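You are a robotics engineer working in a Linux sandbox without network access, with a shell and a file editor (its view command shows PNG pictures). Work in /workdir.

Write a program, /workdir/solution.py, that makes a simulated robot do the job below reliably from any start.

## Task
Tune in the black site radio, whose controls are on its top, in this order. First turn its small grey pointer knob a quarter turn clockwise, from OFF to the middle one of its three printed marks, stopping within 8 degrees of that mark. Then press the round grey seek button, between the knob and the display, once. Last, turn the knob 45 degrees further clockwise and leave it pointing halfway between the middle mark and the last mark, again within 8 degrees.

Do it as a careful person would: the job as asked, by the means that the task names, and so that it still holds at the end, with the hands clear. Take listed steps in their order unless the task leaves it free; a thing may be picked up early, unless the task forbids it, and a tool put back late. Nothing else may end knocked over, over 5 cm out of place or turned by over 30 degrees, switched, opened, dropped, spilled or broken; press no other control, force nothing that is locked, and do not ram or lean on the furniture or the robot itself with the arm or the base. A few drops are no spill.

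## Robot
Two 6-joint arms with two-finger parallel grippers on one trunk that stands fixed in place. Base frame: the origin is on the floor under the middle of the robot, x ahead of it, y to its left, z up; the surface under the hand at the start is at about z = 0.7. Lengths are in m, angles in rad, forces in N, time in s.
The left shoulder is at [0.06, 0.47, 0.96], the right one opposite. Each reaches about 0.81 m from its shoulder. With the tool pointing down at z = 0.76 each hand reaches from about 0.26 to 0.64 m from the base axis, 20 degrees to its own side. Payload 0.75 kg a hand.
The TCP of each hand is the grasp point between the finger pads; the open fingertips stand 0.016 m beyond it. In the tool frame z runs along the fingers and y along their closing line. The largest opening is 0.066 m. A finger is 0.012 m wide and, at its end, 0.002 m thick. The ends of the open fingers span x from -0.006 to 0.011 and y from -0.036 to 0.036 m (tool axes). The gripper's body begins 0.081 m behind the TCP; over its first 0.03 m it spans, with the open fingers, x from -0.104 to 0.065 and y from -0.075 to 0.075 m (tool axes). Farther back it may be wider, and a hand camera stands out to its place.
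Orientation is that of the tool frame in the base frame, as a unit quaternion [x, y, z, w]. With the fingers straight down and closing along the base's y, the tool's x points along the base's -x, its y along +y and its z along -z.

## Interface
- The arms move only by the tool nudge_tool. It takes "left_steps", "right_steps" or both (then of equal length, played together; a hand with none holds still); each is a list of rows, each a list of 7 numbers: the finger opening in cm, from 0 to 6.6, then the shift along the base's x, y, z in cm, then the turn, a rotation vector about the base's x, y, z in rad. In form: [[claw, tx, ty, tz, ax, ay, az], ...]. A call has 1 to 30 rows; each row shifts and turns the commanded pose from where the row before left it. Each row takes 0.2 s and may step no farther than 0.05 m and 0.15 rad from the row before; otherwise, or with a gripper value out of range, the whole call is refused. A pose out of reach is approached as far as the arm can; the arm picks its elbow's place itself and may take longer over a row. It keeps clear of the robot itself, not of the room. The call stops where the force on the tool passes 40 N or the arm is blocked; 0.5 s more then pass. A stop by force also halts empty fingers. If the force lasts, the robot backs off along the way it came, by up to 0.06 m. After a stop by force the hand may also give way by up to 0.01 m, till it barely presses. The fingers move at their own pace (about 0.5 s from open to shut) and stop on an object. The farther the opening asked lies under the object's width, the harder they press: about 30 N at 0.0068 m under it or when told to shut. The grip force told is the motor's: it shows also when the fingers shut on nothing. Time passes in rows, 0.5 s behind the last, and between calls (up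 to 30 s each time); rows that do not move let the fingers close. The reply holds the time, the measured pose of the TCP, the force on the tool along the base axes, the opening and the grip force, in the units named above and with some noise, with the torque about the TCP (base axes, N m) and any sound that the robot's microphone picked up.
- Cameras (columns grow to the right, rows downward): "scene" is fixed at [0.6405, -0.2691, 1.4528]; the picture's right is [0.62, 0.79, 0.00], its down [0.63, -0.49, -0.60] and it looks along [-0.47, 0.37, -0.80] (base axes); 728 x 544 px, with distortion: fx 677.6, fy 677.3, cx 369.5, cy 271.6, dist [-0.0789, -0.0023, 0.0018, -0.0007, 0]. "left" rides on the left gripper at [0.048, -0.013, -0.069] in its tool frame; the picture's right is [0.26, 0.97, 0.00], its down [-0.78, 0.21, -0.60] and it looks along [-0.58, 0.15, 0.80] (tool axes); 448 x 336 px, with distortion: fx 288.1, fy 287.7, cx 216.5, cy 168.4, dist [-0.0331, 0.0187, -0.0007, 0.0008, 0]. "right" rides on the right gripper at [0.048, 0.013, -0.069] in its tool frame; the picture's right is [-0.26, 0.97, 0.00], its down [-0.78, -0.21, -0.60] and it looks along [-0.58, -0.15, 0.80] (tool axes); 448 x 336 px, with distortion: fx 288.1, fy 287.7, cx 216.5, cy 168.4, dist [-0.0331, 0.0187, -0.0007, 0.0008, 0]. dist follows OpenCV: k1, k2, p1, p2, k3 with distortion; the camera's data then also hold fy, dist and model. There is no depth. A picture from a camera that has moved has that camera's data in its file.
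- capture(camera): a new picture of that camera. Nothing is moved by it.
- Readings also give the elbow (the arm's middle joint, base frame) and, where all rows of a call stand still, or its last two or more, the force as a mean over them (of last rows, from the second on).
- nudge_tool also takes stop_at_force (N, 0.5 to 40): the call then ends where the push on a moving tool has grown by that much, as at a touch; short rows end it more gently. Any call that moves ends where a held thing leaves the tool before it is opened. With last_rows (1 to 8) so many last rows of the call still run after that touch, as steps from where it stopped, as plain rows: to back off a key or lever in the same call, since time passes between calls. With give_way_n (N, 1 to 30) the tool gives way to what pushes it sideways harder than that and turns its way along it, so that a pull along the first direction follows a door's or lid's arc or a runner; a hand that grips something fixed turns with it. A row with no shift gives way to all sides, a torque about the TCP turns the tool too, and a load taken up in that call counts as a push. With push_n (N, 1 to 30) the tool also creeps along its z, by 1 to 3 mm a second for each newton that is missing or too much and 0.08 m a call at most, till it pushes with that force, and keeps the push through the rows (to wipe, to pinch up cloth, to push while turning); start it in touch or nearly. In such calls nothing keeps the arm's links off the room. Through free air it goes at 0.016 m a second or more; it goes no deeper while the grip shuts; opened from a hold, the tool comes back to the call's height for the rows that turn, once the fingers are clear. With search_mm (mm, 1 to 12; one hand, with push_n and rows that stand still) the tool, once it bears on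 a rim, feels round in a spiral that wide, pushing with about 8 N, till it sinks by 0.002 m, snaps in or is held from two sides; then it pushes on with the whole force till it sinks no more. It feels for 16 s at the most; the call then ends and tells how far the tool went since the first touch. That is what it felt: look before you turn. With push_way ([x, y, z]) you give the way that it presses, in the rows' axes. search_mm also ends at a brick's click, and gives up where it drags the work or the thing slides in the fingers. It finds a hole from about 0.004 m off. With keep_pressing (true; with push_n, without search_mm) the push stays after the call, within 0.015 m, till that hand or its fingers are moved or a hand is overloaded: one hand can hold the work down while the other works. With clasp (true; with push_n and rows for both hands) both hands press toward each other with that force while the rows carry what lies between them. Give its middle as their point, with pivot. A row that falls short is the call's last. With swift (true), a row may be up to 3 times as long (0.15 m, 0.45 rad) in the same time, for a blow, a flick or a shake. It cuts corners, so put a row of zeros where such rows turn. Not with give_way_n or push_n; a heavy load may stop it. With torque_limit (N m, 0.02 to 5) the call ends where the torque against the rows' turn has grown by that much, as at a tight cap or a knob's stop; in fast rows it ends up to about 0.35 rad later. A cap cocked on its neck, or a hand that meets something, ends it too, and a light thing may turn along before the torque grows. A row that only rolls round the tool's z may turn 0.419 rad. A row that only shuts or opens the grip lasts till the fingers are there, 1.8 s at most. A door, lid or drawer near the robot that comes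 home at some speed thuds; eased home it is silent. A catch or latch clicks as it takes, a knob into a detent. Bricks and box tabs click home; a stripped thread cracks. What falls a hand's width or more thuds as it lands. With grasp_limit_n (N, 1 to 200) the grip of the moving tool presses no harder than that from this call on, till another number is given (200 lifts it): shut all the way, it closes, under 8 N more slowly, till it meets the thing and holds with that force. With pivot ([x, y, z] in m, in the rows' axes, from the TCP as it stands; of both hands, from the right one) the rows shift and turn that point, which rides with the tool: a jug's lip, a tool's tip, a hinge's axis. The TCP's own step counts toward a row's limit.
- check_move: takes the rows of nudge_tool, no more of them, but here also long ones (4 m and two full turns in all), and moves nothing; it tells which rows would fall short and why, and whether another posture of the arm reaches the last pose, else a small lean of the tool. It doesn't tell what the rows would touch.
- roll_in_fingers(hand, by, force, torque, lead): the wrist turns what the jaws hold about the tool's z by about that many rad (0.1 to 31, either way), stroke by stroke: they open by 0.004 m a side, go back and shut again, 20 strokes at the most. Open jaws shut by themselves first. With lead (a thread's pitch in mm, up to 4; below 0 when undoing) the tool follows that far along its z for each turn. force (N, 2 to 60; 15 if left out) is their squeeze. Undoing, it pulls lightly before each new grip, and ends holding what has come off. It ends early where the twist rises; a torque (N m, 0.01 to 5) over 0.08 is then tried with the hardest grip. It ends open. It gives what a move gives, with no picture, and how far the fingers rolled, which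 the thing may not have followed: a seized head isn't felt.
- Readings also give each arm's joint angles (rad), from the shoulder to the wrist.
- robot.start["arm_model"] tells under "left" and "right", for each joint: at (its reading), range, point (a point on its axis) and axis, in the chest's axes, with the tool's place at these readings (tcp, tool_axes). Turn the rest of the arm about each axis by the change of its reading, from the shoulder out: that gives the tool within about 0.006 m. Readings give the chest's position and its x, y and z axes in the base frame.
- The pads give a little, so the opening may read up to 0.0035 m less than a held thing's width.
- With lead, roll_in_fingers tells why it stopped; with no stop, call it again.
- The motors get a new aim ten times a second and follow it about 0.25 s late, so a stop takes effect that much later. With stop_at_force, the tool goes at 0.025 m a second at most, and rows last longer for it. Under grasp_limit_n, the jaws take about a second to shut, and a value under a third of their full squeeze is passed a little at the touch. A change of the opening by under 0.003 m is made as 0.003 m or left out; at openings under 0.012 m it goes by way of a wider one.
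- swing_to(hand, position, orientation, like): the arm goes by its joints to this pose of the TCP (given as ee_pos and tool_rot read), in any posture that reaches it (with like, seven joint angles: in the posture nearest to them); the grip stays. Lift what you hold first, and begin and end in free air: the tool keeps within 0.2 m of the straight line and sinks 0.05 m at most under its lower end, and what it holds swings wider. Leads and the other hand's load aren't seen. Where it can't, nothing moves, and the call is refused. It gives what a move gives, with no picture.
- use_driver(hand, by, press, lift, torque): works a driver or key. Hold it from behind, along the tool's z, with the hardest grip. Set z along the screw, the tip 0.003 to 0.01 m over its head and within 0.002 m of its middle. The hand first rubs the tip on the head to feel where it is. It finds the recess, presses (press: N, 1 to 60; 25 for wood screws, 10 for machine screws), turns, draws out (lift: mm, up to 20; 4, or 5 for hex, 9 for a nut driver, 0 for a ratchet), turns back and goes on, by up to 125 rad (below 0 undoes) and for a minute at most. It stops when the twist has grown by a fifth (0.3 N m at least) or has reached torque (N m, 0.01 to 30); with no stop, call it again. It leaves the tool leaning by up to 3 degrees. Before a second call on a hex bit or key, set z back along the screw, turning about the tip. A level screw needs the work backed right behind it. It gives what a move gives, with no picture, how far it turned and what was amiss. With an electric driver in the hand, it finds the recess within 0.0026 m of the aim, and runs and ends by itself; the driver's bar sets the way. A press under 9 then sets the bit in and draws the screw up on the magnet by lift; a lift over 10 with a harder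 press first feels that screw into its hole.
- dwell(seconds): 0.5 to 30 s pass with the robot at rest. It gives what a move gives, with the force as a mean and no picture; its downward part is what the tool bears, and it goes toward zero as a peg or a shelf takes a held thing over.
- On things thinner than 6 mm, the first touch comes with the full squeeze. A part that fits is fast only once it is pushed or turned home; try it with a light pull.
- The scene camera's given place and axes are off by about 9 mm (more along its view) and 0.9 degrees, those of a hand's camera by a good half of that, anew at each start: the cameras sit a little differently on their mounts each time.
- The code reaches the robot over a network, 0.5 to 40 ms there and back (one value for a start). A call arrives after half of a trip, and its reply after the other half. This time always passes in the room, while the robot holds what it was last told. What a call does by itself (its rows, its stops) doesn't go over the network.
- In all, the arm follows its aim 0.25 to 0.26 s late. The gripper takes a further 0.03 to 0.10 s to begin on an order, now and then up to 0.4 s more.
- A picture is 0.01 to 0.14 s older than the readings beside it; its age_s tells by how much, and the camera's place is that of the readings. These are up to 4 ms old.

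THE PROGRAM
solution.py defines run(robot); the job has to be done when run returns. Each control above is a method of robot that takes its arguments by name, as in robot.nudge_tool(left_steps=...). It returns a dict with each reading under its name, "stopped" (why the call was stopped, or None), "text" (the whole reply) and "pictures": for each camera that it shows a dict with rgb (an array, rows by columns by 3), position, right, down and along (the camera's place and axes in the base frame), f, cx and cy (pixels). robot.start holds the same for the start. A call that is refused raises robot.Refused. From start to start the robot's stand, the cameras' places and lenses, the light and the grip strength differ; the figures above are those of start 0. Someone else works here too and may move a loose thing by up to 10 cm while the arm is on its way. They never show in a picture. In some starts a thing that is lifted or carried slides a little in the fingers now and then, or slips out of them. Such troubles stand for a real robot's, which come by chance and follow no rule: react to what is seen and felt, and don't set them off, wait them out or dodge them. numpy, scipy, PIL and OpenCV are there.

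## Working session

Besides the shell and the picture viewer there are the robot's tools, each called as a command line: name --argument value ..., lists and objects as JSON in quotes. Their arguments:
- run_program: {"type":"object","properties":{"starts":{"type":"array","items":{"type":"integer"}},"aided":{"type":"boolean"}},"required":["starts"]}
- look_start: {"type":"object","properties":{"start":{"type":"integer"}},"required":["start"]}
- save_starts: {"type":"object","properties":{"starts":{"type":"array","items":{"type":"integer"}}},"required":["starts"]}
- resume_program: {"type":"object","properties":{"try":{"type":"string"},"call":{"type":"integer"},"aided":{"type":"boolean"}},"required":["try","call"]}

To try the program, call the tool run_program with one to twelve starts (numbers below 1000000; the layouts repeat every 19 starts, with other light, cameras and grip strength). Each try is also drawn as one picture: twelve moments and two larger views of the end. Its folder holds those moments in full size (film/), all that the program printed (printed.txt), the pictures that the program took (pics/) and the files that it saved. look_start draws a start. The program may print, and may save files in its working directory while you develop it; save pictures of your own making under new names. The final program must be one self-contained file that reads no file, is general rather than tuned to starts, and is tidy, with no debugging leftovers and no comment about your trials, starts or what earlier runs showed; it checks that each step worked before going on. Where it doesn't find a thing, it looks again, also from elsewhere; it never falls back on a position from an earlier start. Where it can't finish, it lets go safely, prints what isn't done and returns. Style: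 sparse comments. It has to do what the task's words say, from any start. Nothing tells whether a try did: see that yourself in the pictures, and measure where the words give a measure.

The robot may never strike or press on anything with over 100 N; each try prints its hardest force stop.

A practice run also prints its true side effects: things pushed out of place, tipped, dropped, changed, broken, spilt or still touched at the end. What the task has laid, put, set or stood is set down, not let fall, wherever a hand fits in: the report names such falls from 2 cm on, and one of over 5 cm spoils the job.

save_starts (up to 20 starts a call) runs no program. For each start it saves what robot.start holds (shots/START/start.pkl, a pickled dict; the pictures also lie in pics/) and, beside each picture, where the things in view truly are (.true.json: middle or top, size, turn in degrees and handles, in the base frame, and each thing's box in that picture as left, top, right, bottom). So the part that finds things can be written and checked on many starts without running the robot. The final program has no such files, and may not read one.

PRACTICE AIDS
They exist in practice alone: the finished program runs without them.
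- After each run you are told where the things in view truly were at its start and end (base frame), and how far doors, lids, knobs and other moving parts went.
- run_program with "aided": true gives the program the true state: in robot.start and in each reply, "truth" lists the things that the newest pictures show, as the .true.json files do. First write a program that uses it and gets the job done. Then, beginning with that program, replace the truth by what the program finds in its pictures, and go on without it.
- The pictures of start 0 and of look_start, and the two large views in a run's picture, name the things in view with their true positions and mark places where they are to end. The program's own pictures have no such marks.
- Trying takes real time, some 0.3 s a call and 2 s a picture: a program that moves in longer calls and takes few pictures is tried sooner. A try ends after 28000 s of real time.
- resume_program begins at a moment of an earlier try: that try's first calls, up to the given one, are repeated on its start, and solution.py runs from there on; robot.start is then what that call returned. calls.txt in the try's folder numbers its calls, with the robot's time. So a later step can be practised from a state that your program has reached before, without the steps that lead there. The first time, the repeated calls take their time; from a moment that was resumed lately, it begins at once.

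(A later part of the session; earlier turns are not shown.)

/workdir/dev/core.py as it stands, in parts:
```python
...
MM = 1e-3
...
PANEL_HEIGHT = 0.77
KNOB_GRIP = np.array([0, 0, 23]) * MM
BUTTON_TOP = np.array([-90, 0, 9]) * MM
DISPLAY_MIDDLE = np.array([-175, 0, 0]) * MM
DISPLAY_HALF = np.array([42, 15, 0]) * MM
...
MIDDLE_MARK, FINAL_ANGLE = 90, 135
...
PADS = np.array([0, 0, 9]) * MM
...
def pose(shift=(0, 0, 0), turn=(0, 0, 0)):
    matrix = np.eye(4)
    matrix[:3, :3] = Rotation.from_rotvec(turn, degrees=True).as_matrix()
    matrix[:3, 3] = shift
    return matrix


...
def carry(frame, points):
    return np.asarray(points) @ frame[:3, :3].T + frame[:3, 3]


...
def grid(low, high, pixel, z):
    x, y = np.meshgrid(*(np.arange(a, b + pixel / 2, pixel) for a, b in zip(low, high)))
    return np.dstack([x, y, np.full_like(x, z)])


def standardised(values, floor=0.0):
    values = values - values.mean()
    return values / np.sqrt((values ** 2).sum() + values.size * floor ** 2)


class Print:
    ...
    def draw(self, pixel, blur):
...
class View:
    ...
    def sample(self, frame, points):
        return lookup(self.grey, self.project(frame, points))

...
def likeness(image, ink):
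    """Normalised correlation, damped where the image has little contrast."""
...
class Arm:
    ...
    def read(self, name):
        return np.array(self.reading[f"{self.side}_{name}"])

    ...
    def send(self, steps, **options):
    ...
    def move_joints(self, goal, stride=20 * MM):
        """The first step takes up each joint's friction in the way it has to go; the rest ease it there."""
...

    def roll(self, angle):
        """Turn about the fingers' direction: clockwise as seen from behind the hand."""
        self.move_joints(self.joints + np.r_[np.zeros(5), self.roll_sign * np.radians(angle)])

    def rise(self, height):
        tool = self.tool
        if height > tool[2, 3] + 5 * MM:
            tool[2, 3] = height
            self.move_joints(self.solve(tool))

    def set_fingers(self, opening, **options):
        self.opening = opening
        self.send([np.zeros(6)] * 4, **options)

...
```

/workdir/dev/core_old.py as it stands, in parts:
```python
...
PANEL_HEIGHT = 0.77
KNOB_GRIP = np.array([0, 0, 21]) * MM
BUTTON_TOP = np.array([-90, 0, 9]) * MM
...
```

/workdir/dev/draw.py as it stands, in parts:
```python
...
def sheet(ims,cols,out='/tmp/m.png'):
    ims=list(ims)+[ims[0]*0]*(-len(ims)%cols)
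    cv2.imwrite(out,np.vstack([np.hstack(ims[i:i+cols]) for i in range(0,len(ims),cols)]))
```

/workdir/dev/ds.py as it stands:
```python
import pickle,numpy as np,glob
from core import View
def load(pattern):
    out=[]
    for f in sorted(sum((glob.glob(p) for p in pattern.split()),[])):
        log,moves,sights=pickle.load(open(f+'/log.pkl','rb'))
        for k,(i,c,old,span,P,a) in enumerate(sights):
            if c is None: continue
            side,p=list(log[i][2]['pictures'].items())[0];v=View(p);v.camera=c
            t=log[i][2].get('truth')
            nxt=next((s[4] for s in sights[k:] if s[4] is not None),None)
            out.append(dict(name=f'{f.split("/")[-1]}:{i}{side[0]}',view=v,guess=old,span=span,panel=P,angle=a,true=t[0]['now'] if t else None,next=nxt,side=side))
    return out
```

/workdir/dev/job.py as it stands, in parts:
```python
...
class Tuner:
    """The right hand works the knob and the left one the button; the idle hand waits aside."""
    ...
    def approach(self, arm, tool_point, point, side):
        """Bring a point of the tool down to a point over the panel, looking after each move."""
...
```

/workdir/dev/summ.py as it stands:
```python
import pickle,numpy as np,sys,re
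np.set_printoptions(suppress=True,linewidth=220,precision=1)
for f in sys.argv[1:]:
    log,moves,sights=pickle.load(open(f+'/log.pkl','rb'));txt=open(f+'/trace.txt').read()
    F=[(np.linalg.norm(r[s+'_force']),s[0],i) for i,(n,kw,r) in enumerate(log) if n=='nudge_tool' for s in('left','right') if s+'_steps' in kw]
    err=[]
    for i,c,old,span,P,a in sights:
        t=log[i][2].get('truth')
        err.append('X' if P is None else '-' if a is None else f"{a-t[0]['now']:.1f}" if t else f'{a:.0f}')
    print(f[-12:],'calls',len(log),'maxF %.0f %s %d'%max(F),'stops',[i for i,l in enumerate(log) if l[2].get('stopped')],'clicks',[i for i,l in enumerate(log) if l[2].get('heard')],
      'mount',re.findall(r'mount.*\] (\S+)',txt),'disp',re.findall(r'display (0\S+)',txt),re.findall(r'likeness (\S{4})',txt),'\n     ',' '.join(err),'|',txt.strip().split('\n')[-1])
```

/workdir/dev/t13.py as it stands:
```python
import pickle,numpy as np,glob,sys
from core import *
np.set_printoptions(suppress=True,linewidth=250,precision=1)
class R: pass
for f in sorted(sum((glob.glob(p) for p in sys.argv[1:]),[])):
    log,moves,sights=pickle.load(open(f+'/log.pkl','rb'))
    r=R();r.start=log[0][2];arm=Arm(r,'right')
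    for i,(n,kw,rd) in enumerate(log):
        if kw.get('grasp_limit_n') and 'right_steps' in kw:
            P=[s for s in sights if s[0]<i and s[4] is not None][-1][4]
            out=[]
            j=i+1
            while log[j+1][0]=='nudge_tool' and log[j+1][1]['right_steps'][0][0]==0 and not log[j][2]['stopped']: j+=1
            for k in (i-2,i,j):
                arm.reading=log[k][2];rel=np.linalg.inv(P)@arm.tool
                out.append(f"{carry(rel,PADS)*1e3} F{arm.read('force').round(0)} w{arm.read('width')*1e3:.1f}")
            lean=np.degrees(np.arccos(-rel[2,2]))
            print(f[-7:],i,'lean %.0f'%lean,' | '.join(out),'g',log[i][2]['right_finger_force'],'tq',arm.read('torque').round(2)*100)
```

```bash
cd /workdir/dev; cat fittrack.py; echo ------; cat fitcmd.py; echo -----; cat fitlead.py
```

```text
import pickle,numpy as np,sys
from core import *
np.set_printoptions(suppress=True,linewidth=220,precision=1)
SEG=[]
for f in sys.argv[1:]:
    log,moves=pickle.load(open(f+'/log.pkl','rb'))[:2]
    class Rb: start=log[0][2]
    for s in('right','left'):
        a=Arm(Rb,s);q0=a.joints;T0,P,Ax=a.forward(q0);J0=np.vstack([np.cross(Ax,T0[:3,3]-P).T,Ax.T])
        cmd=T0.copy();seg=[];fresh=True
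        M=[m for m in moves if m[0]==s]
        for n,kw,r in log:
            if n!='nudge_tool' or s+'_steps' not in kw: continue
            a.reading=r
            for row in kw[s+'_steps']:
                T=pose(turn=np.degrees(row[4:]))@cmd;T[:3,3]=cmd[:3,3]+np.array(row[1:4])/100;cmd=T
            if r['stopped']: cmd=a.tool;fresh=False;continue
            m=[m for m in M if np.allclose(m[4],a.joints)]
            if not m or np.abs(np.array(kw[s+'_steps'])[:,1:]).max()==0 or a.read('width')<.05: continue
            T,P,Ax=a.forward(a.joints);J=np.vstack([np.cross(Ax,T[:3,3]-P).T,Ax.T])
            seg.append((a.joints,T,J,cmd.copy(),m[0][3]-m[0][1],fresh,step_between(a.forward(m[0][3])[0],T),a.joints-m[0][1]))
        SEG.append((f,s,seg,T0,J0))
def res(x,gain=0,show=False):
    D0,sag,play=x[:18].reshape(3,6)*1e-3;o=[];old=[]
    for f,s,seg,T0,J0 in SEG:
        d=-J0@D0;dl=T0[:3,:3].T@d[3:];b=np.zeros(6)
        for q,T,J,cmd,tr,fresh,e,moved in seg:
            C=cmd.copy()
            if fresh: C=cmd@pose(turn=np.degrees(dl));C[:3,3]+=d[:3]
            dq=np.linalg.solve(J,step_between(C,T))
            r=dq-(sag-np.tanh(tr/.002)*play)-b
            big=np.abs(moved)>.002
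            r=np.where(big,r,0);b=b+gain*r
            if q[1]>.7:
                o.append(np.r_[(J@r)[:3]*1e3,r*200]);old.append(e[:3]*1e3)
                if show: print(f[-8:],s[0],fresh,tr*1e3,dq*1e3,r*1e3,(J@r)[:3]*1e3)
    return (np.array(o),np.array(old))
x0=np.r_[0,10,30,0,-20,0, 0,30,23,0,-20,0, 3,22,11,3,5,3.]
x=least_squares(lambda x:np.r_[res(x)[0].ravel(),(x-x0)/10],x0).x;print(x.reshape(3,6))
for g in(0,.3,.5,.7):
    o,old=res(x,g);print(g,np.sqrt((o**2).mean(0)),np.sqrt((old**2).mean(0)))
res(x,0,True)
------
import pickle,numpy as np,sys,glob
from core import *
np.set_printoptions(suppress=True,linewidth=220,precision=1)
SEG=[]
for f in sys.argv[1:]:
    log=pickle.load(open(f+'/log.pkl','rb'))[0]
    class Rb: start=log[0][2]
    for s in('right','left'):
        a=Arm(Rb,s);cmd=a.tool;seg=[]
        def rec(r,cmd):
            a.reading=r;T,P,Ax=a.forward(a.joints)
            J=np.vstack([np.cross(Ax,T[:3,3]-P).T,Ax.T])
            tau=a.give()*STIFFNESS
            seg.append((a.joints,T,J,cmd.copy(),tau,a.read('width'),r['time']))
        rec(log[0][2],cmd)
        for n,kw,r in log:
            if n!='nudge_tool' or s+'_steps' not in kw: continue
            if r['stopped']: break
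            for row in kw[s+'_steps']:
                T=pose(turn=np.degrees(row[4:]))@cmd;T[:3,3]=cmd[:3,3]+np.array(row[1:4])/100;cmd=T
            rec(r,cmd)
        SEG.append((f,s,seg))
def res(x,show=False):
    c,sag=x[:6],x[6:12];o=[]
    for k,(f,s,seg) in enumerate(SEG):
        d=x[12+6*k:18+6*k]*1e-3
        for q,T,J,cmd,tau,w,t in seg:
            C=cmd@pose(turn=np.degrees(d[3:]));C[:3,3]+=d[:3]
            dq=np.linalg.solve(J,step_between(C,T))*1e3
            sg=sag*(1 if s=='right' else np.array([-1,1,1,-1,1,-1]))
            r=dq-c*tau/STIFFNESS*1e3-sg;o.append(r)
            if show: print(s[0],t,w,'q',q*57.3,'dq',dq,'give',tau/STIFFNESS*1e3,'res',r)
    return np.r_[np.ravel(o),x[12:]/30]
x=least_squares(res,np.r_[np.ones(6),np.zeros(6+6*len(SEG))],loss='soft_l1',f_scale=3).x
np.set_printoptions(precision=2);print('K',STIFFNESS/x[:6],'sag',x[6:12]);print(x[12:].reshape(-1,6))
np.set_printoptions(precision=0)
r=res(x,True)[:-6*len(SEG)].reshape(-1,6);np.set_printoptions(precision=1);print(r.std(0))
-----
import pickle,numpy as np,sys
np.set_printoptions(suppress=True,linewidth=220,precision=2)
rows=[]
for f in sys.argv[1:]:
    g={};exec(open(f+'/solution.py').read().split('class Trouble')[0],g)
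    K,F=g['STIFFNESS'],g['FRICTION'];B=g['LOAD']/K if 'LOAD' in g else g['SAG'] if '005' in f else 0
    d=pickle.load(open(f+'/log.pkl','rb'));log,moves=d[:2]
    for s,q0,t0,goal,q,t in moves:
        tr=goal-q0
        if abs(tr[5])>.3 or q[1]<.7 or np.abs(q-goal).max()>.04: continue
        used=t0/K+np.tanh(tr/.002)*F/K-B
        rows.append((t0,tr,used-(q-goal),q-goal,t))
t0,tr,need,err,t1=map(np.array,zip(*rows));print(len(t0))
for j in range(6):
    m=np.abs(tr[:,j])>.003
    A=np.c_[t0[m,j],np.sign(tr[m,j]),np.ones(m.sum())]
    x=np.linalg.lstsq(A,need[m,j],rcond=None)[0]
    print(j,m.sum(),'K',round(1/x[0]),'lead',x[1:]*1e3,'rms before',round(np.sqrt((err[m,j]**2).mean())*1e3,1),'after',round((A@x-need[m,j]).std()*1e3,1))
```

```bash
cd /workdir/dev; python - <<'EOF'
s=open('core.py').read()
old=s[s.index("    def roll(self, angle):"):s.index("    def rise(self")]
new='''    def roll(self, angle):
        """Turn clockwise about the fingers' direction, in stages so that the hand keeps its place."""
        start, turn = self.joints, np.r_[np.zeros(5), self.roll_sign * np.radians(angle)]
        stages = 1 + int(abs(angle) / 35)
        for stage in range(1, stages + 1):
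            self.move_joints(start + turn * stage / stages)

'''
s=s.replace(old,new).replace("KNOB_GRIP = np.array([0, 0, 23])","KNOB_GRIP = np.array([0, 0, 21])")
open('core.py','w').write(s)
EOF
cat core.py job.py harness.py > ../solution.py
```

```text
(no output)
```

run_program --starts '[14,7,11,17]' --aided true

```text
start 14: the program ran to its end; ended at 165 s after 69 calls; force stops 0; side effects: none; picture: runs/008_start14/film.png
truly, at the start (base frame, m): radio volume knob middle [0.5, -0.04, 0.782], turned to 0.0 degrees (shut 0.0, open 180.0); radio seek button middle [0.5, 0.05, 0.775], slid to -0.0 (shut 0.0, open 0.004); site radio middle [0.5, 0.05, 0.759], turned -90.0 degrees
truly, at the end (base frame, m): radio volume knob middle [0.507, -0.036, 0.782], turned to 134.0 degrees (shut 0.0, open 180.0); radio seek button middle [0.505, 0.054, 0.775], slid to -0.0 (shut 0.0, open 0.004); site radio middle [0.505, 0.054, 0.759], turned -89.0 degrees
truly, parts that move: radio volume knob turns from 0 (shut) to 180 (open) degrees: 0 at the start, 0 to 134 on the way, 134 at the end; radio seek button slides from 0 (shut) to 4 (open) mm: -0 at the start, -0 to 4 on the way, -0 at the end
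The radio is tuned in.

start 7: the program ran to its end; ended at 146 s after 62 calls; force stops 0; side effects: none; picture: runs/008_start7/film.png
truly, at the start (base frame, m): radio volume knob middle [0.5, -0.09, 0.782], turned to 0.0 degrees (shut 0.0, open 180.0); radio seek button middle [0.5, 0.0, 0.775], slid to -0.0 (shut 0.0, open 0.004); site radio middle [0.5, 0.0, 0.759], turned -90.0 degrees
truly, at the end (base frame, m): radio volume knob middle [0.499, -0.091, 0.782], turned to 134.7 degrees (shut 0.0, open 180.0); radio seek button middle [0.499, -0.001, 0.775], slid to -0.0 (shut 0.0, open 0.004); site radio middle [0.499, -0.001, 0.759], turned -90.0 degrees; tool battery middle [0.452, 0.565, 0.773], turned -155.0 degrees; battery charger middle [0.45, 0.57, 0.728], turned -155.0 degrees
truly, parts that move: radio volume knob turns from 0 (shut) to 180 (open) degrees: 0 at the start, 0 to 134.7 on the way, 134.7 at the end; radio seek button slides from 0 (shut) to 4 (open) mm: -0 at the start, -0 to 4 on the way, -0 at the end
The radio is tuned in.

start 11: the program ran to its end; ended at 141 s after 60 calls; force stops 0; side effects: none; picture: runs/008_start11/film.png
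truly, at the start (base frame, m): radio volume knob middle [0.5, -0.04, 0.782], turned to 0.0 degrees (shut 0.0, open 180.0); radio seek button middle [0.5, 0.05, 0.775], slid to -0.0 (shut 0.0, open 0.004); site radio middle [0.5, 0.05, 0.759], turned -90.0 degrees
truly, at the end (base frame, m): radio volume knob middle [0.504, -0.038, 0.782], turned to 134.1 degrees (shut 0.0, open 180.0); radio seek button middle [0.503, 0.052, 0.775], slid to -0.0 (shut 0.0, open 0.004); site radio middle [0.503, 0.052, 0.759], turned -89.0 degrees
truly, parts that move: radio volume knob turns from 0 (shut) to 180 (open) degrees: 0 at the start, 0 to 134.1 on the way, 134.1 at the end; radio seek button slides from 0 (shut) to 4 (open) mm: -0 at the start, -0 to 4 on the way, -0 at the end
The radio is tuned in.

start 17: the program ran to its end; ended at 147 s after 62 calls; force stops 0; side effects: none; picture: runs/008_start17/film.png
truly, at the start (base frame, m): radio volume knob middle [0.5, -0.04, 0.782], turned to 0.0 degrees (shut 0.0, open 180.0); radio seek button middle [0.5, 0.05, 0.775], slid to -0.0 (shut 0.0, open 0.004); site radio middle [0.5, 0.05, 0.759], turned -90.0 degrees
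truly, at the end (base frame, m): radio volume knob middle [0.503, -0.038, 0.782], turned to 133.9 degrees (shut 0.0, open 180.0); radio seek button middle [0.502, 0.052, 0.775], slid to -0.0 (shut 0.0, open 0.004); site radio middle [0.502, 0.052, 0.759], turned -90.0 degrees; tool battery middle [0.452, 0.615, 0.773], turned -155.0 degrees; battery charger middle [0.45, 0.62, 0.728], turned -155.0 degrees
truly, parts that move: radio volume knob turns from 0 (shut) to 180 (open) degrees: 0 at the start, 0 to 133.9 on the way, 133.9 at the end; radio seek button slides from 0 (shut) to 4 (open) mm: -0 at the start, -0 to 4 on the way, -0 at the end
The radio is tuned in.
```

```bash
cd /workdir/dev; python t13.py '../runs/008*'; python summ.py ../runs/008*; sed -n 8,60p ../runs/008_start14/trace.txt
```

```text
start11 19 lean 16 [ 1.2  0.7 21.4] F[-1. -2.  3.] w66.0 | [ 2.7  0.9 20. ] F[-5. -6.  4.] w12.7 | [ 4.   1.2 20.2] F[-7. -8.  7.] w13.0 g 15.0 tq [-29.  49.   5.]
start11 53 lean 16 [-1.1  1.2 23.2] F[-9. -9.  4.] w65.7 | [-2.6 -0.9 21.5] F[-5. -4.  6.] w13.0 | [-1.   0.3 21.9] F[ 7.  5. -6.] w11.1 g 14.1 tq [ 21. -34.  10.]
start14 19 lean 15 [ 0.5  0.3 22.3] F[-6. -6. -5.] w65.9 | [ 0.1  2.4 24.4] F[11. 10.  0.] w12.8 | [ 1.6  2.7 25.1] F[-21. -19.   3.] w12.8 g 9.8 tq [-33.  24.  14.]
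start14 51 lean 16 [-1.2 -1.  19.2] F[2. 3. 5.] w65.7 | [-1.3 -5.6 14.2] F[2. 4. 8.] w24.6 | [-0.2 -1.9 14.8] F[-0.  1.  4.] w65.7 g 14.2 tq [-10.  20.   1.]
start14 62 lean 16 [ 0.9 -0.1 22.4] F[-20. -18.   2.] w65.9 | [-0.9 -1.4 21.9] F[-19. -17.   2.] w13.0 | [ 0.1 -0.5 21.9] F[-7. -8.  4.] w10.9 g 16.2 tq [4. 2. 5.]
start17 19 lean 17 [-1.2 -0.9 22. ] F[-17. -19.   3.] w66.1 | [ 0.5  1.5 21. ] F[-14. -16.   2.] w12.9 | [ 1.6  1.7 21.2] F[-2. -4.  4.] w13.3 g 13.3 tq [-52.  61.   3.]
start17 55 lean 16 [ 2.3 -1.1 20.2] F[13. 12. -7.] w65.8 | [ 3.3 -0.6 21.1] F[19. 18. -1.] w12.9 | [ 1.6 -3.4 21.2] F[17. 19.  1.] w10.9 g 16.5 tq [-21.  43.  -1.]
_start7 17 lean 6 [ 0.9  0.2 21.2] F[-9. -8.  4.] w66.0 | [ 1.3  0.2 19.5] F[-16. -15.   1.] w11.6 | [ 1.2  0.1 20.1] F[15. 12. -9.] w11.6 g 13.8 tq [-5. 23.  4.]
_start7 55 lean 6 [-0.8 -0.7 20.9] F[23. 21. -5.] w65.6 | [-1.  -0.4 22.9] F[ 6.  4. -2.] w11.7 | [ 0.5 -0.5 23. ] F[-6. -8. -4.] w11.0 g 13.2 tq [ 31. -28.  14.]
/008_start11 calls 61 maxF 27 l 39 stops [] clicks [22, 37] mount ['0.87', '0.86'] disp ['0.7', '0.48', '0.85'] ['0.59'] 
      -0.8 0.2 1.0 1.6 1.9 0.9 -0.5 -0.0 -0.6 -0.1 -0.6 0.8 1.8 1.6 0.4 0.8 -0.8 | The radio is tuned in.
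/008_start14 calls 70 maxF 29 r 25 stops [] clicks [22, 37] mount ['0.88', '0.84'] disp ['0.79', '0.5', '0.81'] ['0.58'] 
      1.1 -0.5 0.0 0.2 -0.4 1.2 0.4 -0.1 0.3 -0.2 -0.2 0.7 1.3 1.0 0.7 0.4 1.4 0.9 1.0 -0.5 | The radio is tuned in.
/008_start17 calls 63 maxF 29 r 25 stops [] clicks [22, 37] mount ['0.86', '0.88'] disp ['0.77', '0.49', '0.85'] ['0.57'] 
      1.7 1.1 2.0 2.9 3.4 0.6 -0.1 -0.1 0.2 0.1 0.1 0.8 1.0 0.4 0.1 0.4 0.1 -0.9 | The radio is tuned in.
s/008_start7 calls 63 maxF 31 r 53 stops [] clicks [20, 39] mount ['0.82', '0.79'] disp ['0.86', '0.48', '0.8'] ['0.57'] 
      0.8 -1.2 -0.1 1.1 1.0 -0.6 0.4 -0.1 -0.1 0.4 -0.1 0.3 0.3 1.3 0.9 0.9 0.7 -0.6 | The radio is tuned in.
   r t=24.1 err [-1.2 -0.9 -6.3] [-0.5  0.2  0.2] F [-18.8 -17.3  -2.1] w 0.0659
mount [ 1.63 -3.19  4.17  0.05  0.06 -0.08] 0.88
sight 10 [10.8  4.1  2. ] 1.1 pads [ 62.2 -40.2  88.9] tips [ 65.8 -39.9  82. ] [0.0, -0.0]
   r t=32.8 err [-1.4  1.6 -1.5] [-0.1 -0.2 -0. ] F [-11.6 -11.    2.5] w 0.0659
sight 12 [ 1.8  0.3 -0.6] -0.5 pads [-2.6 -3.9 59.8] tips [-3.8  0.9 53.8] [0.0, -0.0]
   r t=36.3 err [-1.3 -0.2 -2.3] [-0.4  0.1  0.4] F [-18.5 -16.8   1.6] w 0.0659
sight 14 [ 0.9 -1.3  0.4] 0.0 pads [-0.7 -2.  30.2] tips [-2.   2.5 24. ] [0.0, -0.0]
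   r t=39.1 err [-2.3 -1.8 -4.6] [-0.3  0.5  0.2] F [-2.8 -2.4  4.5] w 0.0659
sight 16 [ 0.2 -0.5  0.3] 0.2 pads [ 1.7 -2.5 16. ] tips [0.5 2.  9.8] [0.0, -0.0]
   r t=41.7 err [ 0.3 -0.2  1.2] [-0.2  0.1 -0.3] F [-6.2 -6.4 -5.3] w 0.0659
sight 18 [-0.1  0.4 -0. ] -0.4 pads [ 0.5  0.3 22.3] tips [-0.6  4.9 16.1] [0.0, -0.0]
   r t=49.6 err [-1.  -1.9  0.4] [-0.9  0.1  0.1] F [-16.4 -15.   -3.6] w 0.013
   r t=52.5 err [-1.2 -3.5  1.2] [-1.1 -0.  -0.1] F [-4.6 -4.9 -0.3] w 0.0132
   >> 22 click None
   r t=55.5 err [ 0.2 -1.4  0.6] [-0.6 -0.4 -0.4] F [-20.7 -19.4   2.6] w 0.0128
   r t=59.1 err [ 0.5 -0.3  1.4] [ 0.2 -0.5  0.1] F [ 0.9  1.1 -8. ] w 0.0657
   r t=61.7 err [-0.7  0.9  3.1] [0.2 0.  0.1] F [21.8 19.  -1.6] w 0.0657
sight 26 [3.  5.5 0.5] 91.7 pads [ 62.1 -34.9  98.8] tips [ 65.3 -35.   91.8] [90.5, -0.0]
   r t=68.2 err [2.2 0.2 9.2] [ 0.8 -0.7 -0.2] F [12.6 10.5  0.4] w 0.0657
   l t=72.0 err [-1.6 -0.8 -5.2] [0.4 0.3 0.4] F [-16.8  11.8  -1.7] w 0.0659
mount [ 2.83 -2.75  1.14  0.02  0.05 -0.01] 0.84
sight 29 [-8.   1.3  5.2] 90.9 pads [-194.8  -21.3   97.1] tips [-198.6  -21.1   90.3] [90.5, -0.0]
   l t=78.3 err [-0.5  0.5 -1.2] [ 0.4  0.3 -0.5] F [-16.1  15.9   1.3] w 0.0659
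sight 31 [ 3.5  3.4 -3.7] 90.4 pads [-85.5  -5.6  73.9] tips [-87.6  -4.3  66.5] [90.5, -0.0]
   l t=81.2 err [-1.6  1.2 -2.4] [-0.1  0.4  0.2] F [-0.1  0.1  5.1] w 0.0659
sight 33 [1.9 0.8 0.2] 90.8 pads [-88.2  -4.5  41.3] tips [-90.4  -3.2  33.9] [90.5, -0.0]
   l t=83.9 err [0.6 0.5 0.2] [-0.1  0.2  0.3] F [-15.8  13.5   3.1] w 0.0659
sight 35 [0.5 0.1 0.2] 90.3 pads [-88.   -1.2  32.4] tips [-90.2   0.1  25.1] [90.5, -0.0]
   >> 37 click None
   l t=89.5 err [1.4 0.3 7.5] [-0.4 -0.4  0.2] F [-7.2  7.7 11.9] w 0.0
   l t=91.9 err [ 4.4 -4.2  9.9] [-0.8 -0.8  0. ] F [ 3.7 -2.4 -7.6] w 0.0
   l t=96.6 err [-0.4 -0.2  2.3] [-0.1 -0.2  0.1] F [ 17.8 -12.2  -2.6] w 0.0659
sight 41 [-5.5 -4.4  4.1] 90.2 pads [-204.5  -25.5   97.8] tips [-207.9  -25.5   90.9] [90.4, -0.0]
display likeness 0.583189
   l t=102.1 err [2.5 0.8 9.6] [-0.5 -0.6  0.4] F [11.6 -7.9  0.4] w 0.0659
   r t=106.3 err [-0.6 -1.4 -5. ] [-0.5  0.3  0.1] F [-19.2 -19.   -3.5] w 0.0657
sight 44 [ 6.8 -1.6 -6.6] 91.1 pads [ 52.1 -34.3 102.5] tips [ 55.4 -33.8  95.5] [90.4, -0.0]
   r t=111.9 err [-1.8 -1.9 -4.9] [-0.1  0.9 -0.2] F [-2.7 -1.7  5. ] w 0.0657
sight 46 [ 0.5 -1.8  0.2] 91.7 pads [ 0.2 -2.8 55.9] tips [ 2.  -1.3 48.5] [90.4, -0.0]
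   r t=114.7 err [0.4 1.5 2.3] [ 0.  -0.5  0.1] F [-15.7 -14.8   0.9] w 0.0657
sight 48 [ 0.7 -0.5 -0. ] 91.4 pads [-2.1 -0.3 35.3] tips [-0.2  1.2 27.9] [90.4, -0.0]
   r t=117.8 err [-0.3  0.9 -2. ] [0.5 0.  0. ] F [2.5 2.7 5.4] w 0.0657
sight 50 [ 0.8 -0.2 -0.2] 91.1 pads [-1.2 -1.  19.2] tips [ 0.6  0.4 11.8] [90.4, -0.0]
   r t=126.8 err [1.  1.3 2.5] [-0.1 -0.1  0.6] F [ 3.7  4.3 -6.5] w 0.0659
   r t=129.1 err [-1.3  1.2  2.6] [ 0.1 -0.1 -0.2] F [13.2 12.  -4.1] w 0.0659
sight 55 [-0.9  2.9  0.6] 90.0 pads [ 58.6 -30.7  99. ] tips [ 61.7 -30.5  91.9] [89.6, -0.0]
   r t=134.6 err [-0.7 -1.4  0.7] [-0.3  0.2 -0.1] F [-17.6 -17.4   1.7] w 0.0659
sight 57 [ 0.2 -2.3 -0.1] 91.0 pads [-1.  -1.8 61.7] tips [ 0.8 -0.  54.3] [89.6, -0.0]
   r t=137.6 err [1.7 2.3 3.6] [ 1.  -0.6 -0.1] F [3.4 3.3 5.3] w 0.0659
sight 59 [ 0.6 -0.6 -0.1] 90.5 pads [-3.2  1.3 36.7] tips [-1.5  2.9 29.3] [89.6, -0.0]
   r t=140.4 err [ 0.9 -0.7  0.6] [-0.2  0.1  0.3] F [-19.8 -18.5   2. ] w 0.0659
sight 61 [ 0.9  0.3 -0.7] 90.6 pads [ 0.9 -0.1 22.4] tips [ 2.9  1.4 15. ] [89.6, -0.0]
   r t=148.8 err [ 0.8 -0.6  0.5] [ 0.3 -0.1 -0.4] F [ 8.3  7.2 -1.3] w 0.0122
```

```bash
cd /workdir/dev; sed -i 's/KNOB_GRIP = np.array(\[0, 0, 21\])/KNOB_GRIP = np.array([0, 0, 23])/' core.py
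cat > hack.py <<'EOF'


_run2 = run
_fd, _survey, _twist = find_display, Tuner.survey, Tuner.twist


def run(robot):
    global find_display
    knob = [t for t in robot.start["truth"] if "knob" in str(t)][0]
    x, y = knob["middle"][:2]
    n = [0]
    if x < 0.47:
        def find_display(view):
            m = _fd(view)
            n[0] += 1
            return m._replace(score=0) if n[0] <= 7 else m
    elif y < -0.07:
        def twist(self, arm, angle, target):
            if target == MIDDLE_MARK:
                return _twist(self, arm, angle, target)
            self.approach(arm, PADS, KNOB_GRIP, angle)
            arm.set_fingers(0, grasp_limit_n=15)
            arm.send([np.r_[0, 0, 0, 0, 0, 0.]], stop_at_force=400)
        Tuner.twist = twist
    else:
        def survey(self, arm):
            a = _survey(self, arm)
            n[0] += 1
            if n[0] in (1, 4):
                self.panel = pose((-0.03, 0.06 if n[0] == 1 else -0.06, 0), (0, 0, 0)) @ self.panel
            return a
        Tuner.survey = survey
    _run2(robot)
EOF
python - <<'EOF'
import pickle
log=pickle.load(open('../runs/008_start7/log.pkl','rb'))[0]
print(log[0][2]['truth'][0])
EOF
cat core.py job.py harness.py hack.py > ../solution.py
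```

```text
{'name': 'radio volume knob', 'centre': [0.5, -0.09, 0.782], 'handles': [[0.5, -0.09, 0.789]], 'moves': 'turns', 'axis': [0.0, 0.0, -1.0], 'pivot': [0.5, -0.09, 0.77], 'now': 0.0, 'shut_open': [0.0, 180.0]}
```

```bash
cd /workdir/dev; sed -i 's/knob\["middle"\]/knob["centre"]/' hack.py; cat core.py job.py harness.py hack.py > ../solution.py
```

```text
(no output)
```

run_program --starts '[3,4,5]' --aided true

```text
start 3: the program ran to its end; ended at 172 s after 75 calls; force stops 0; side effects: none; picture: runs/009_start3/film.png
truly, at the start (base frame, m): radio volume knob middle [0.45, -0.09, 0.782], turned to 0.0 degrees (shut 0.0, open 180.0); radio seek button middle [0.45, 0.0, 0.775], slid to -0.0 (shut 0.0, open 0.004); site radio middle [0.45, 0.0, 0.759], turned -90.0 degrees
truly, at the end (base frame, m): radio volume knob middle [0.452, -0.089, 0.782], turned to 134.5 degrees (shut 0.0, open 180.0); radio seek button middle [0.451, 0.001, 0.775], slid to -0.0 (shut 0.0, open 0.004); site radio middle [0.451, 0.001, 0.759], turned -90.0 degrees
truly, parts that move: radio volume knob turns from 0 (shut) to 180 (open) degrees: 0 at the start, 0 to 134.5 on the way, 134.5 at the end; radio seek button slides from 0 (shut) to 4 (open) mm: -0 at the start, -0 to 4 on the way, -0 at the end
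The radio is tuned in.

start 4: the program ran to its end; ended at 138 s after 62 calls; force stops 0; side effects: none; picture: runs/009_start4/film.png
truly, at the start (base frame, m): radio volume knob middle [0.5, -0.09, 0.782], turned to 0.0 degrees (shut 0.0, open 180.0); radio seek button middle [0.5, 0.0, 0.775], slid to -0.0 (shut 0.0, open 0.004); site radio middle [0.5, 0.0, 0.759], turned -90.0 degrees
truly, at the end (base frame, m): radio volume knob middle [0.501, -0.09, 0.782], turned to 90.6 degrees (shut 0.0, open 180.0); radio seek button middle [0.5, 0.0, 0.775], slid to -0.0 (shut 0.0, open 0.004); tool battery middle [0.452, 0.565, 0.773], turned -155.0 degrees; site radio middle [0.5, 0.0, 0.759], turned -90.0 degrees; battery charger middle [0.45, 0.57, 0.728], turned -155.0 degrees
truly, parts that move: radio volume knob turns from 0 (shut) to 180 (open) degrees: 0 at the start, 0 to 90.6 on the way, 90.6 at the end; radio seek button slides from 0 (shut) to 4 (open) mm: -0 at the start, -0 to 4 on the way, -0 at the end
Stopped: 400 is not a number from 0.5 to 40. Not done: turn the knob on by 45 degrees.

start 5: the program ran to its end; ended at 143 s after 56 calls; force stops 0; side effects: none; picture: runs/009_start5/film.png
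truly, at the start (base frame, m): radio volume knob middle [0.5, -0.04, 0.782], turned to 0.0 degrees (shut 0.0, open 180.0); radio seek button middle [0.5, 0.05, 0.775], slid to -0.0 (shut 0.0, open 0.004); site radio middle [0.5, 0.05, 0.759], turned -90.0 degrees
truly, at the end (base frame, m): radio volume knob middle [0.502, -0.039, 0.782], turned to 133.9 degrees (shut 0.0, open 180.0); radio seek button middle [0.501, 0.051, 0.775], slid to -0.0 (shut 0.0, open 0.004); site radio middle [0.501, 0.051, 0.759], turned -90.0 degrees; battery charger middle [0.45, 0.62, 0.728], turned -155.0 degrees
truly, parts that move: radio volume knob turns from 0 (shut) to 180 (open) degrees: 0 at the start, 0 to 133.9 on the way, 133.9 at the end; radio seek button slides from 0 (shut) to 4 (open) mm: -0 at the start, -0 to -0 on the way, -0 at the end
The radio is tuned in.
```

```bash
cd /workdir/dev; cat ../runs/009_start5/trace.txt; tail -12 ../runs/009_start4/trace.txt; head -32 ../runs/009_start3/trace.txt
```

```text
   l t=3.2 err [-0.5 -0.5  2.9] [-0.2 -0.5 -0.1] F [12.1 -9.9  0.3] w 0.0659
   l t=8.8 err [ 0.3  1.1 -1.3] [0.2 0.  0.6] F [ 1.6 -0.7  4.1] w 0.0659
   r t=12.1 err [ 0.2 -0.5  7.5] [ 0.4 -0.7  0.4] F [13.3  9.3  1. ] w 0.0659
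   r t=17.7 err [ 0.1 -0.5 -3.2] [-0.2  0.4 -0.4] F [-5.  -4.1  0.7] w 0.0659
display 0.71 [ 0.519 -0.032  0.77 ] -88
display 0.51 [ 0.507 -0.01   0.77 ] -160
display 0.89 [ 0.517 -0.036  0.77 ] -88
   r t=24.7 err [-1.3 -1.9 -6.4] [-0.4  0.4 -0.1] F [-19.1 -18.2  -1.9] w 0.0659
mount [-1.56 -1.86 -3.77 -0.07  0.01  0.01] 0.92
sight 10 [-10.8  -9.4  -1.9] 1.2 pads [ 55.3 -15.   90.7] tips [ 58.  -14.2  83.5] [0.0, -0.0]
   r t=32.8 err [ 0.2  0.4 -0.9] [0.  0.2 0.3] F [-16.7 -19.6   1.3] w 0.0659
NO SIGHT 12 the right camera does not find the radio's controls
   r t=38.5 err [-2.1 -1.2 -2.2] [-0.8  0.2  0.5] F [ 7.5 10.6 -4.9] w 0.0659
sight 14 [ 25.8 -63.8   1.8] 0.6 pads [ -3.  -62.5  96.2] tips [ -0.3 -61.9  88.9] [0.0, -0.0]
   r t=46.6 err [-0.4  1.8  3.1] [ 0.4  0.  -0.2] F [-2.  -1.   4.2] w 0.0659
sight 16 [ 0.2  8.8 -0.8] -0.8 pads [ 5.4 -1.8 66.8] tips [ 4.3  3.  60.8] [0.0, -0.0]
   r t=50.2 err [-0.6 -0.5  0.1] [-0.5  0.2  0.1] F [2.3 2.2 5.5] w 0.0659
sight 18 [-0.3  0.5  0.5] 0.0 pads [ 1.2 -0.3 34.5] tips [-0.2  4.4 28.4] [0.0, -0.0]
   r t=53.2 err [ 0.9 -1.8  0.2] [-0.2  0.1 -0. ] F [0.  0.1 4.4] w 0.0659
sight 20 [-0.2  0.1 -0.4] 2.8 pads [ 2.6  1.  23.5] tips [ 1.1  5.7 17.5] [0.0, -0.0]
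   r t=55.8 err [ 0.4 -0.5 -1.4] [0.3 0.  0.2] F [3.7 2.4 2.8] w 0.0659
sight 22 [-0.2  0.1  0.3] 3.2 pads [ 0.5  0.7 21.3] tips [-1.   5.4 15.3] [0.0, -0.0]
   r t=62.9 err [-0.1 -0.9 -0.7] [-0.6 -0.4  0.8] F [-0.4 -2.1 -0.4] w 0.014
   r t=65.8 err [ 0.2 -2.9 -0.5] [-0.8 -0.  -0.2] F [-4.5 -5.7 -0.8] w 0.014
   >> 26 click None
   r t=68.8 err [-0.1 -2.2  0.7] [-0.6  0.1 -0.4] F [-4.4 -4.8  0. ] w 0.013
   r t=72.7 err [0.5 0.2 1. ] [-0.1  0.  -0.1] F [-2.1 -2.2 -9.2] w 0.0659
   r t=75.0 err [ 0.1 -0.5  1.7] [-0.  -0.2  0.1] F [16.2 15.9 -3.3] w 0.0659
sight 30 [ 7.3 -6.9 -1.3] 92.1 pads [ 51.5 -35.5 101. ] tips [ 54.5 -35.2  93.8] [91.0, -0.0]
   r t=81.7 err [ 0.6 -0.2  9.2] [ 0.7 -1.1 -0.3] F [10.8 11.3  0.8] w 0.0659
   l t=85.4 err [-2.1 -1.3 -5.1] [ 0.4  0.4 -0.2] F [-19.8  13.1  -1. ] w 0.0659
mount [-1.89  3.23  3.71  0.25 -0.05 -0.33] 0.8
sight 33 [ 3.2  9.2 -1.5] 90.9 pads [-198.6   -8.9   82.6] tips [-201.6   -8.7   75.4] [91.0, -0.0]
   l t=92.9 err [ 0.7  2.1 -2.7] [ 0.4  0.4 -0.5] F [-15.8  19.2   2.1] w 0.0659
NO SIGHT 35 the left camera does not find the radio's controls
   l t=95.7 err [-0.8 -0.4  1.1] [-0.2 -0.2 -0.3] F [ 19.  -18.5  -2.2] w 0.0659
sight 37 [28.5 61.3  4.5] 91.5 pads [-140.7  -61.7   96.6] tips [-144.1  -61.7   89.6] [91.0, -0.0]
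display likeness 0.12963192
   l t=101.5 err [ 3.   0.4 10.6] [-0.6 -1.   0.5] F [ 11.9 -10.1   0.1] w 0.0659
   r t=105.7 err [ 0.1  0.3 -4.4] [-0.4  0.7  0.5] F [-20.7 -19.   -2. ] w 0.0659
sight 40 [-1.5 -9.  -2.9] 91.8 pads [ 55.5 -24.8  92.1] tips [ 58.4 -24.2  84.9] [91.0, -0.0]
   r t=110.7 err [-2.5 -1.3 -3.3] [-0.4  0.3  0.3] F [-5.  -6.3  3.7] w 0.0659
sight 42 [-6.1  4.9  1.5] 92.3 pads [ 4.7  2.6 58.1] tips [ 6.6  4.2 50.7] [91.0, -0.0]
   r t=113.4 err [-0.5 -1.  -1.6] [-0.1  0.1 -0.6] F [-17.  -16.6   4.2] w 0.0659
sight 44 [-0.2  0.7 -0.3] 91.9 pads [ 1.7 -0.1 33.6] tips [ 3.5  1.2 26.2] [91.0, -0.0]
   r t=116.5 err [1.3 1.1 3.6] [ 0.5 -0.4  0.2] F [-9.  -7.   3.5] w 0.0659
sight 46 [-0.   0.3 -0.3] 91.9 pads [-0.9  1.3 26.9] tips [ 0.8  2.7 19.5] [91.0, -0.0]
   r t=119.3 err [-1.3  0.3 -2.5] [-0.2  0.3  0.2] F [-2.  -2.9  3.7] w 0.0659
sight 48 [ 0.1 -0.4  0.2] 92.1 pads [-0.6 -1.6 20.3] tips [ 1.2 -0.3 12.8] [91.0, -0.0]
   r t=126.5 err [ 0.1 -0.9  0.4] [-0.3  0.1 -0.2] F [ 2.8  1.1 -2.4] w 0.0119
   r t=129.1 err [-0.3 -0.1 -0.3] [-0.   0.1  0. ] F [7.9 7.1 0.3] w 0.0112
   r t=132.7 err [ 0.7  0.2 -0.2] [-0.1 -0.   0. ] F [-1.2 -1.7 -8.8] w 0.0659
   r t=136.3 err [ 1.3 -0.5  2.3] [ 0.3  0.2 -0.5] F [20.2 19.  -3. ] w 0.0659
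sight 55 [ 5.2 -6.8 -1.1] 133.5 pads [ 53.2 -32.4 100.3] tips [ 56.2 -32.3  93. ] [133.9, -0.0]
   r t=142.8 err [ 1.9 -0.5  7.7] [ 0.4 -0.7  0.3] F [11.7 10.4 -0.9] w 0.0659
The radio is tuned in.
   r t=115.3 err [-1.4  1.   1.2] [-0.1  0.1  0.3] F [-14.4 -12.7   3.4] w 0.0656
sight 50 [ 0.3 -0.1  0. ] 91.1 pads [-1.2 -1.7 36.1] tips [ 1.8 -1.2 29. ] [90.5, -0.0]
   r t=118.3 err [ 1.8 -0.1  2.6] [ 0.4 -0.3 -0.1] F [5.5 4.9 4.8] w 0.0656
sight 52 [-0.1 -0.2 -0.1] 91.3 pads [-0.1  1.9 25.8] tips [ 2.8  2.5 18.6] [90.5, -0.0]
   r t=121.2 err [-0.6 -1.5 -3.2] [-0.2  0.5 -0.2] F [-19.8 -17.6   1.8] w 0.0656
sight 54 [-0.   0.1  0.1] 91.2 pads [ 1.5 -0.7 19.7] tips [ 4.5 -0.3 12.5] [90.5, -0.0]
   r t=124.2 err [-0.  -1.6 -1.6] [-0.3  0.4  0.1] F [-0.9 -1.9 -7.4] w 0.0656
sight 56 [ 0.  -0.  -0.1] 91.2 pads [ 1.6 -0.2 21.4] tips [ 4.6  0.2 14.3] [90.5, -0.0]
   r t=132.6 err [0.7 0.6 3.5] [ 0.3 -0.4 -0.1] F [ 4.2  2.8 -7.4] w 0.0658
   r t=136.7 err [ 1.   0.7 10.5] [ 0.8 -1.   0.1] F [12.2 10.7  1.7] w 0.0658
   l t=138.4 err [-0.2 -0.1 -0.3] [0.3 0.1 0.1] F [ 2.2 -0.4  6.3] w 0.066
Stopped: 400 is not a number from 0.5 to 40. Not done: turn the knob on by 45 degrees.
   l t=3.6 err [ 1.  -0.4  5.5] [-0.2 -0.5 -0. ] F [ 12.  -10.1   0.4] w 0.066
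   l t=9.2 err [-1.3  0.7 -2.7] [ 0.1 -0.1  0.1] F [1.  0.1 4.9] w 0.066
   r t=11.9 err [ 0.3 -0.8  2.6] [ 0.1 -0.1 -0.1] F [11.1  9.2 -1.5] w 0.066
   r t=17.5 err [-1.2  0.1 -4.6] [-0.4 -0.3 -0.6] F [4.  3.2 3.7] w 0.066
display 0.71 [ 0.439 -0.077  0.77 ] -88
display 0.5 [ 0.623 -0.413  0.77 ] 48
display 0.84 [ 0.431 -0.08   0.77 ] -96
display 0.5 [ 0.207 -0.244  0.77 ] 176
   r t=23.8 err [-1.3  0.7 -3. ] [-0.   0.7  0.5] F [-14.6  -9.7  -3.9] w 0.066
   r t=26.4 err [-0.4 -0.3  1.4] [ 0.2 -0.2  0.1] F [10.5  8.5 -1.5] w 0.066
display 0.85 [ 0.437 -0.083  0.77 ] -88
   r t=30.8 err [-0.1 -1.3 -4.1] [-0.  -0.1  0.2] F [-13.1 -17.   -3.3] w 0.066
   r t=34.4 err [-1.2  2.7  7. ] [ 0.3 -0.3 -0.3] F [11.2 11.1  0.9] w 0.066
display 0.88 [ 0.441 -0.091  0.77 ] -88
   l t=38.0 err [-0.9  1.2 -4.2] [ 0.2  0.6 -0.1] F [-13.3   8.3  -2.5] w 0.066
   l t=40.8 err [-0.2 -0.8  5.3] [-0.5 -0.7 -0.1] F [12.3 -9.   0.6] w 0.066
display 0.8 [ 0.43  -0.076  0.77 ] -96
   l t=45.5 err [-0.1  0.8 -5.2] [0.5 0.4 0.3] F [-14.6  18.8  -4.8] w 0.066
   l t=49.3 err [-0.4 -1.2  7.8] [-0.2 -0.5  0.1] F [ 11.6 -10.8   0.9] w 0.066
display 0.74 [ 0.435 -0.081  0.77 ] -96
   r t=53.4 err [ 1.3 -1.5 -2.1] [-0.1 -0.   0.4] F [-12.6 -13.5   0.1] w 0.066
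mount [ 3.81 -2.75 -3.68 -0.16  0.05  0.15] 0.79
sight 23 [ 11.5 -10.8  -1.2] 0.8 pads [ 41.6 -50.4  94.9] tips [ 45.  -50.7  87.9] [0.0, -0.0]
   r t=62.9 err [-1.1  0.3 -1.6] [-0.2  0.2 -0.7] F [-17.1 -17.1  -0.3] w 0.066
sight 25 [ 4.5 -1.4  1.3] -0.8 pads [-2.1 -6.  59.8] tips [-1.9 -2.6 52.8] [0.0, -0.0]
   r t=65.9 err [-0.5 -2.8 -3.3] [-0.1  0.3  0.1] F [-7.9 -6.4  2.9] w 0.066
sight 27 [ 0.8 -0.3  0.3] 0.2 pads [ 2.8 -1.4 31.4] tips [ 2.8  2.  24.4] [0.0, -0.0]
   r t=68.6 err [1.7 0.3 1.3] [ 0.2 -0.2  0.1] F [-8.4 -7.5  4.4] w 0.066
sight 29 [ 0.6 -0.2  0.1] -0.4 pads [-0.3  1.  24.3] tips [-0.3  4.5 17.3] [0.0, -0.0]
   r t=76.1 err [ 1.  -0.1  0.8] [-0.5 -0.3  0.4] F [-10.1 -10.9  -7.1] w 0.0109
   r t=79.0 err [-0.2 -1.5  0.4] [-0.1 -0.3  0.2] F [ 9.9  9.9 -4.1] w 0.0109
   >> 33 click None
```

View /workdir/runs/009_start4/film.png

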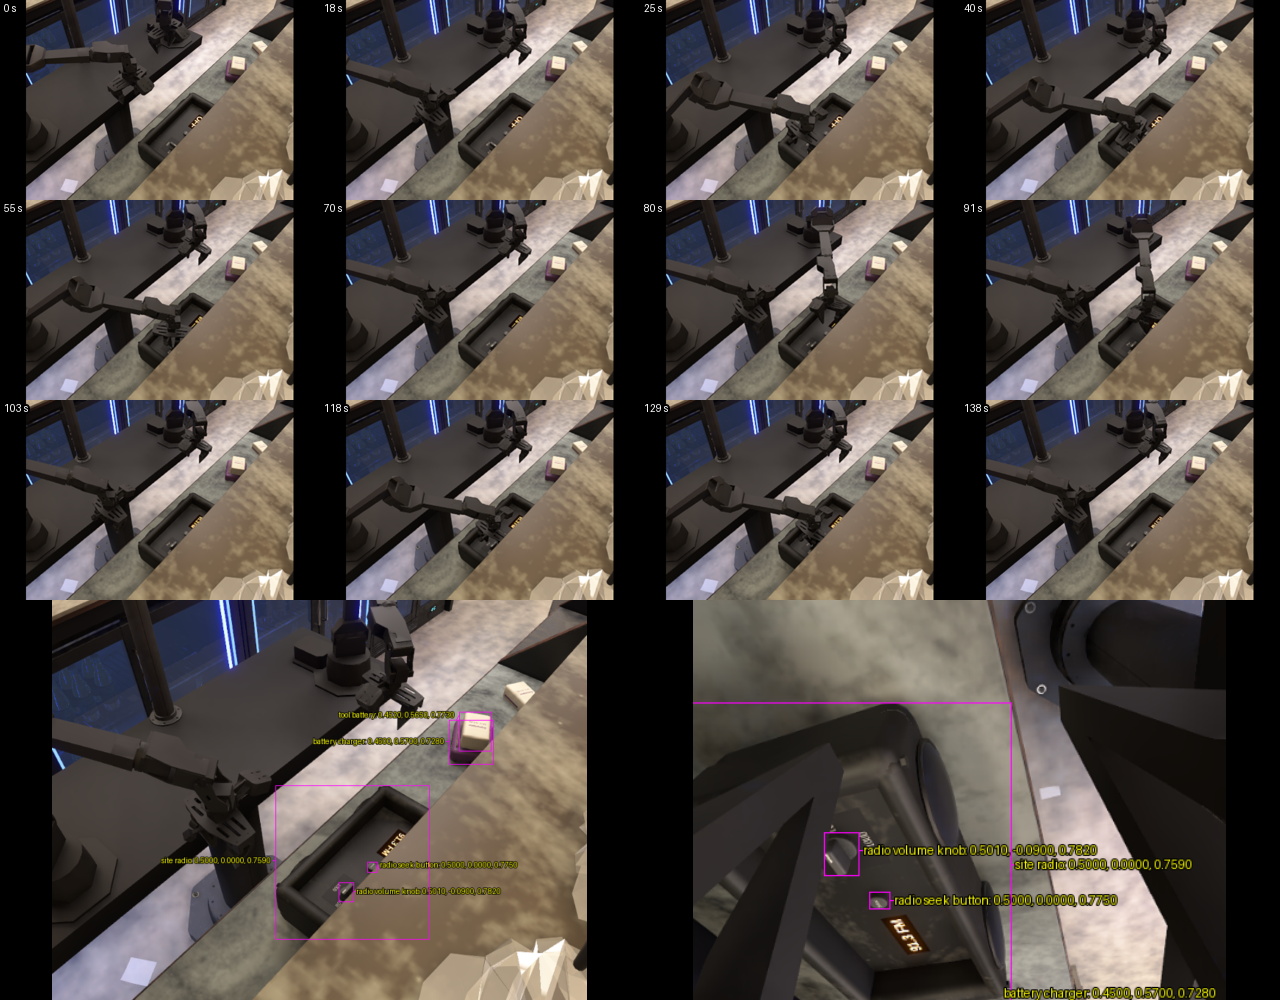

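```bash
cd /workdir/dev; cat > t14.py <<'EOF'
import ds,numpy as np,draw
from core import *
np.set_printoptions(suppress=True,linewidth=220,precision=2)
D=[d for d in ds.load('../runs/00[78]_* ../runs/009_start5') if d['side']=='left' and d['span'] and d['panel'] is not None]
points = grid((DISPLAY_MIDDLE - DISPLAY_HALF)[:2], (DISPLAY_MIDDLE + DISPLAY_HALF)[:2], MM, 0)
seen=set();R=[];ims=[]
for d in D:
    run=d['name'].split(':')[0];after=run in seen and run!='009_start5';seen.add(run)
    im=cv2.GaussianBlur(d['view'].sample(d['panel'],points),(0,0),1.0)
    R.append((d['name'],after,carry(np.linalg.inv(d['panel']),d['view'].camera[:3,3]),im))
    t=cv2.resize(cv2.normalize(im[::-1],None,0,255,cv2.NORM_MINMAX).astype(np.uint8),None,fx=2.5,fy=2.5);cv2.putText(t,d['name'][4:],(0,10),0,.4,255);ims.append(t)
draw.sheet(ims,6)
for same in (True,False):
    o=np.array([(np.linalg.norm(a[2]-b[2])*1e3,likeness(b[3],standardised(a[3][4:-4,4:-4])).max()) for a in R for b in R if a is not b and (a[1]==b[1])==same])
    for lo,hi in((0,15),(15,30),(30,50),(50,200)):
        m=o[(o[:,0]>=lo)&(o[:,0]<hi),1]
        if len(m): print(same,lo,hi,len(m),np.percentile(m,[0,5,50,95,100]))
EOF
python t14.py
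```

```text
True 0 15 230 [0.97 0.97 0.99 0.99 0.99]
True 15 30 168 [0.97 0.98 0.99 0.99 0.99]
True 30 50 94 [0.97 0.97 0.99 0.99 0.99]
True 50 200 54 [0.49 0.5  0.51 0.99 0.99]
False 0 15 106 [0.56 0.57 0.58 0.59 0.6 ]
False 15 30 326 [0.56 0.57 0.58 0.59 0.6 ]
False 30 50 92 [0.56 0.57 0.58 0.59 0.59]
False 50 200 52 [0.33 0.34 0.37 0.58 0.59]
```

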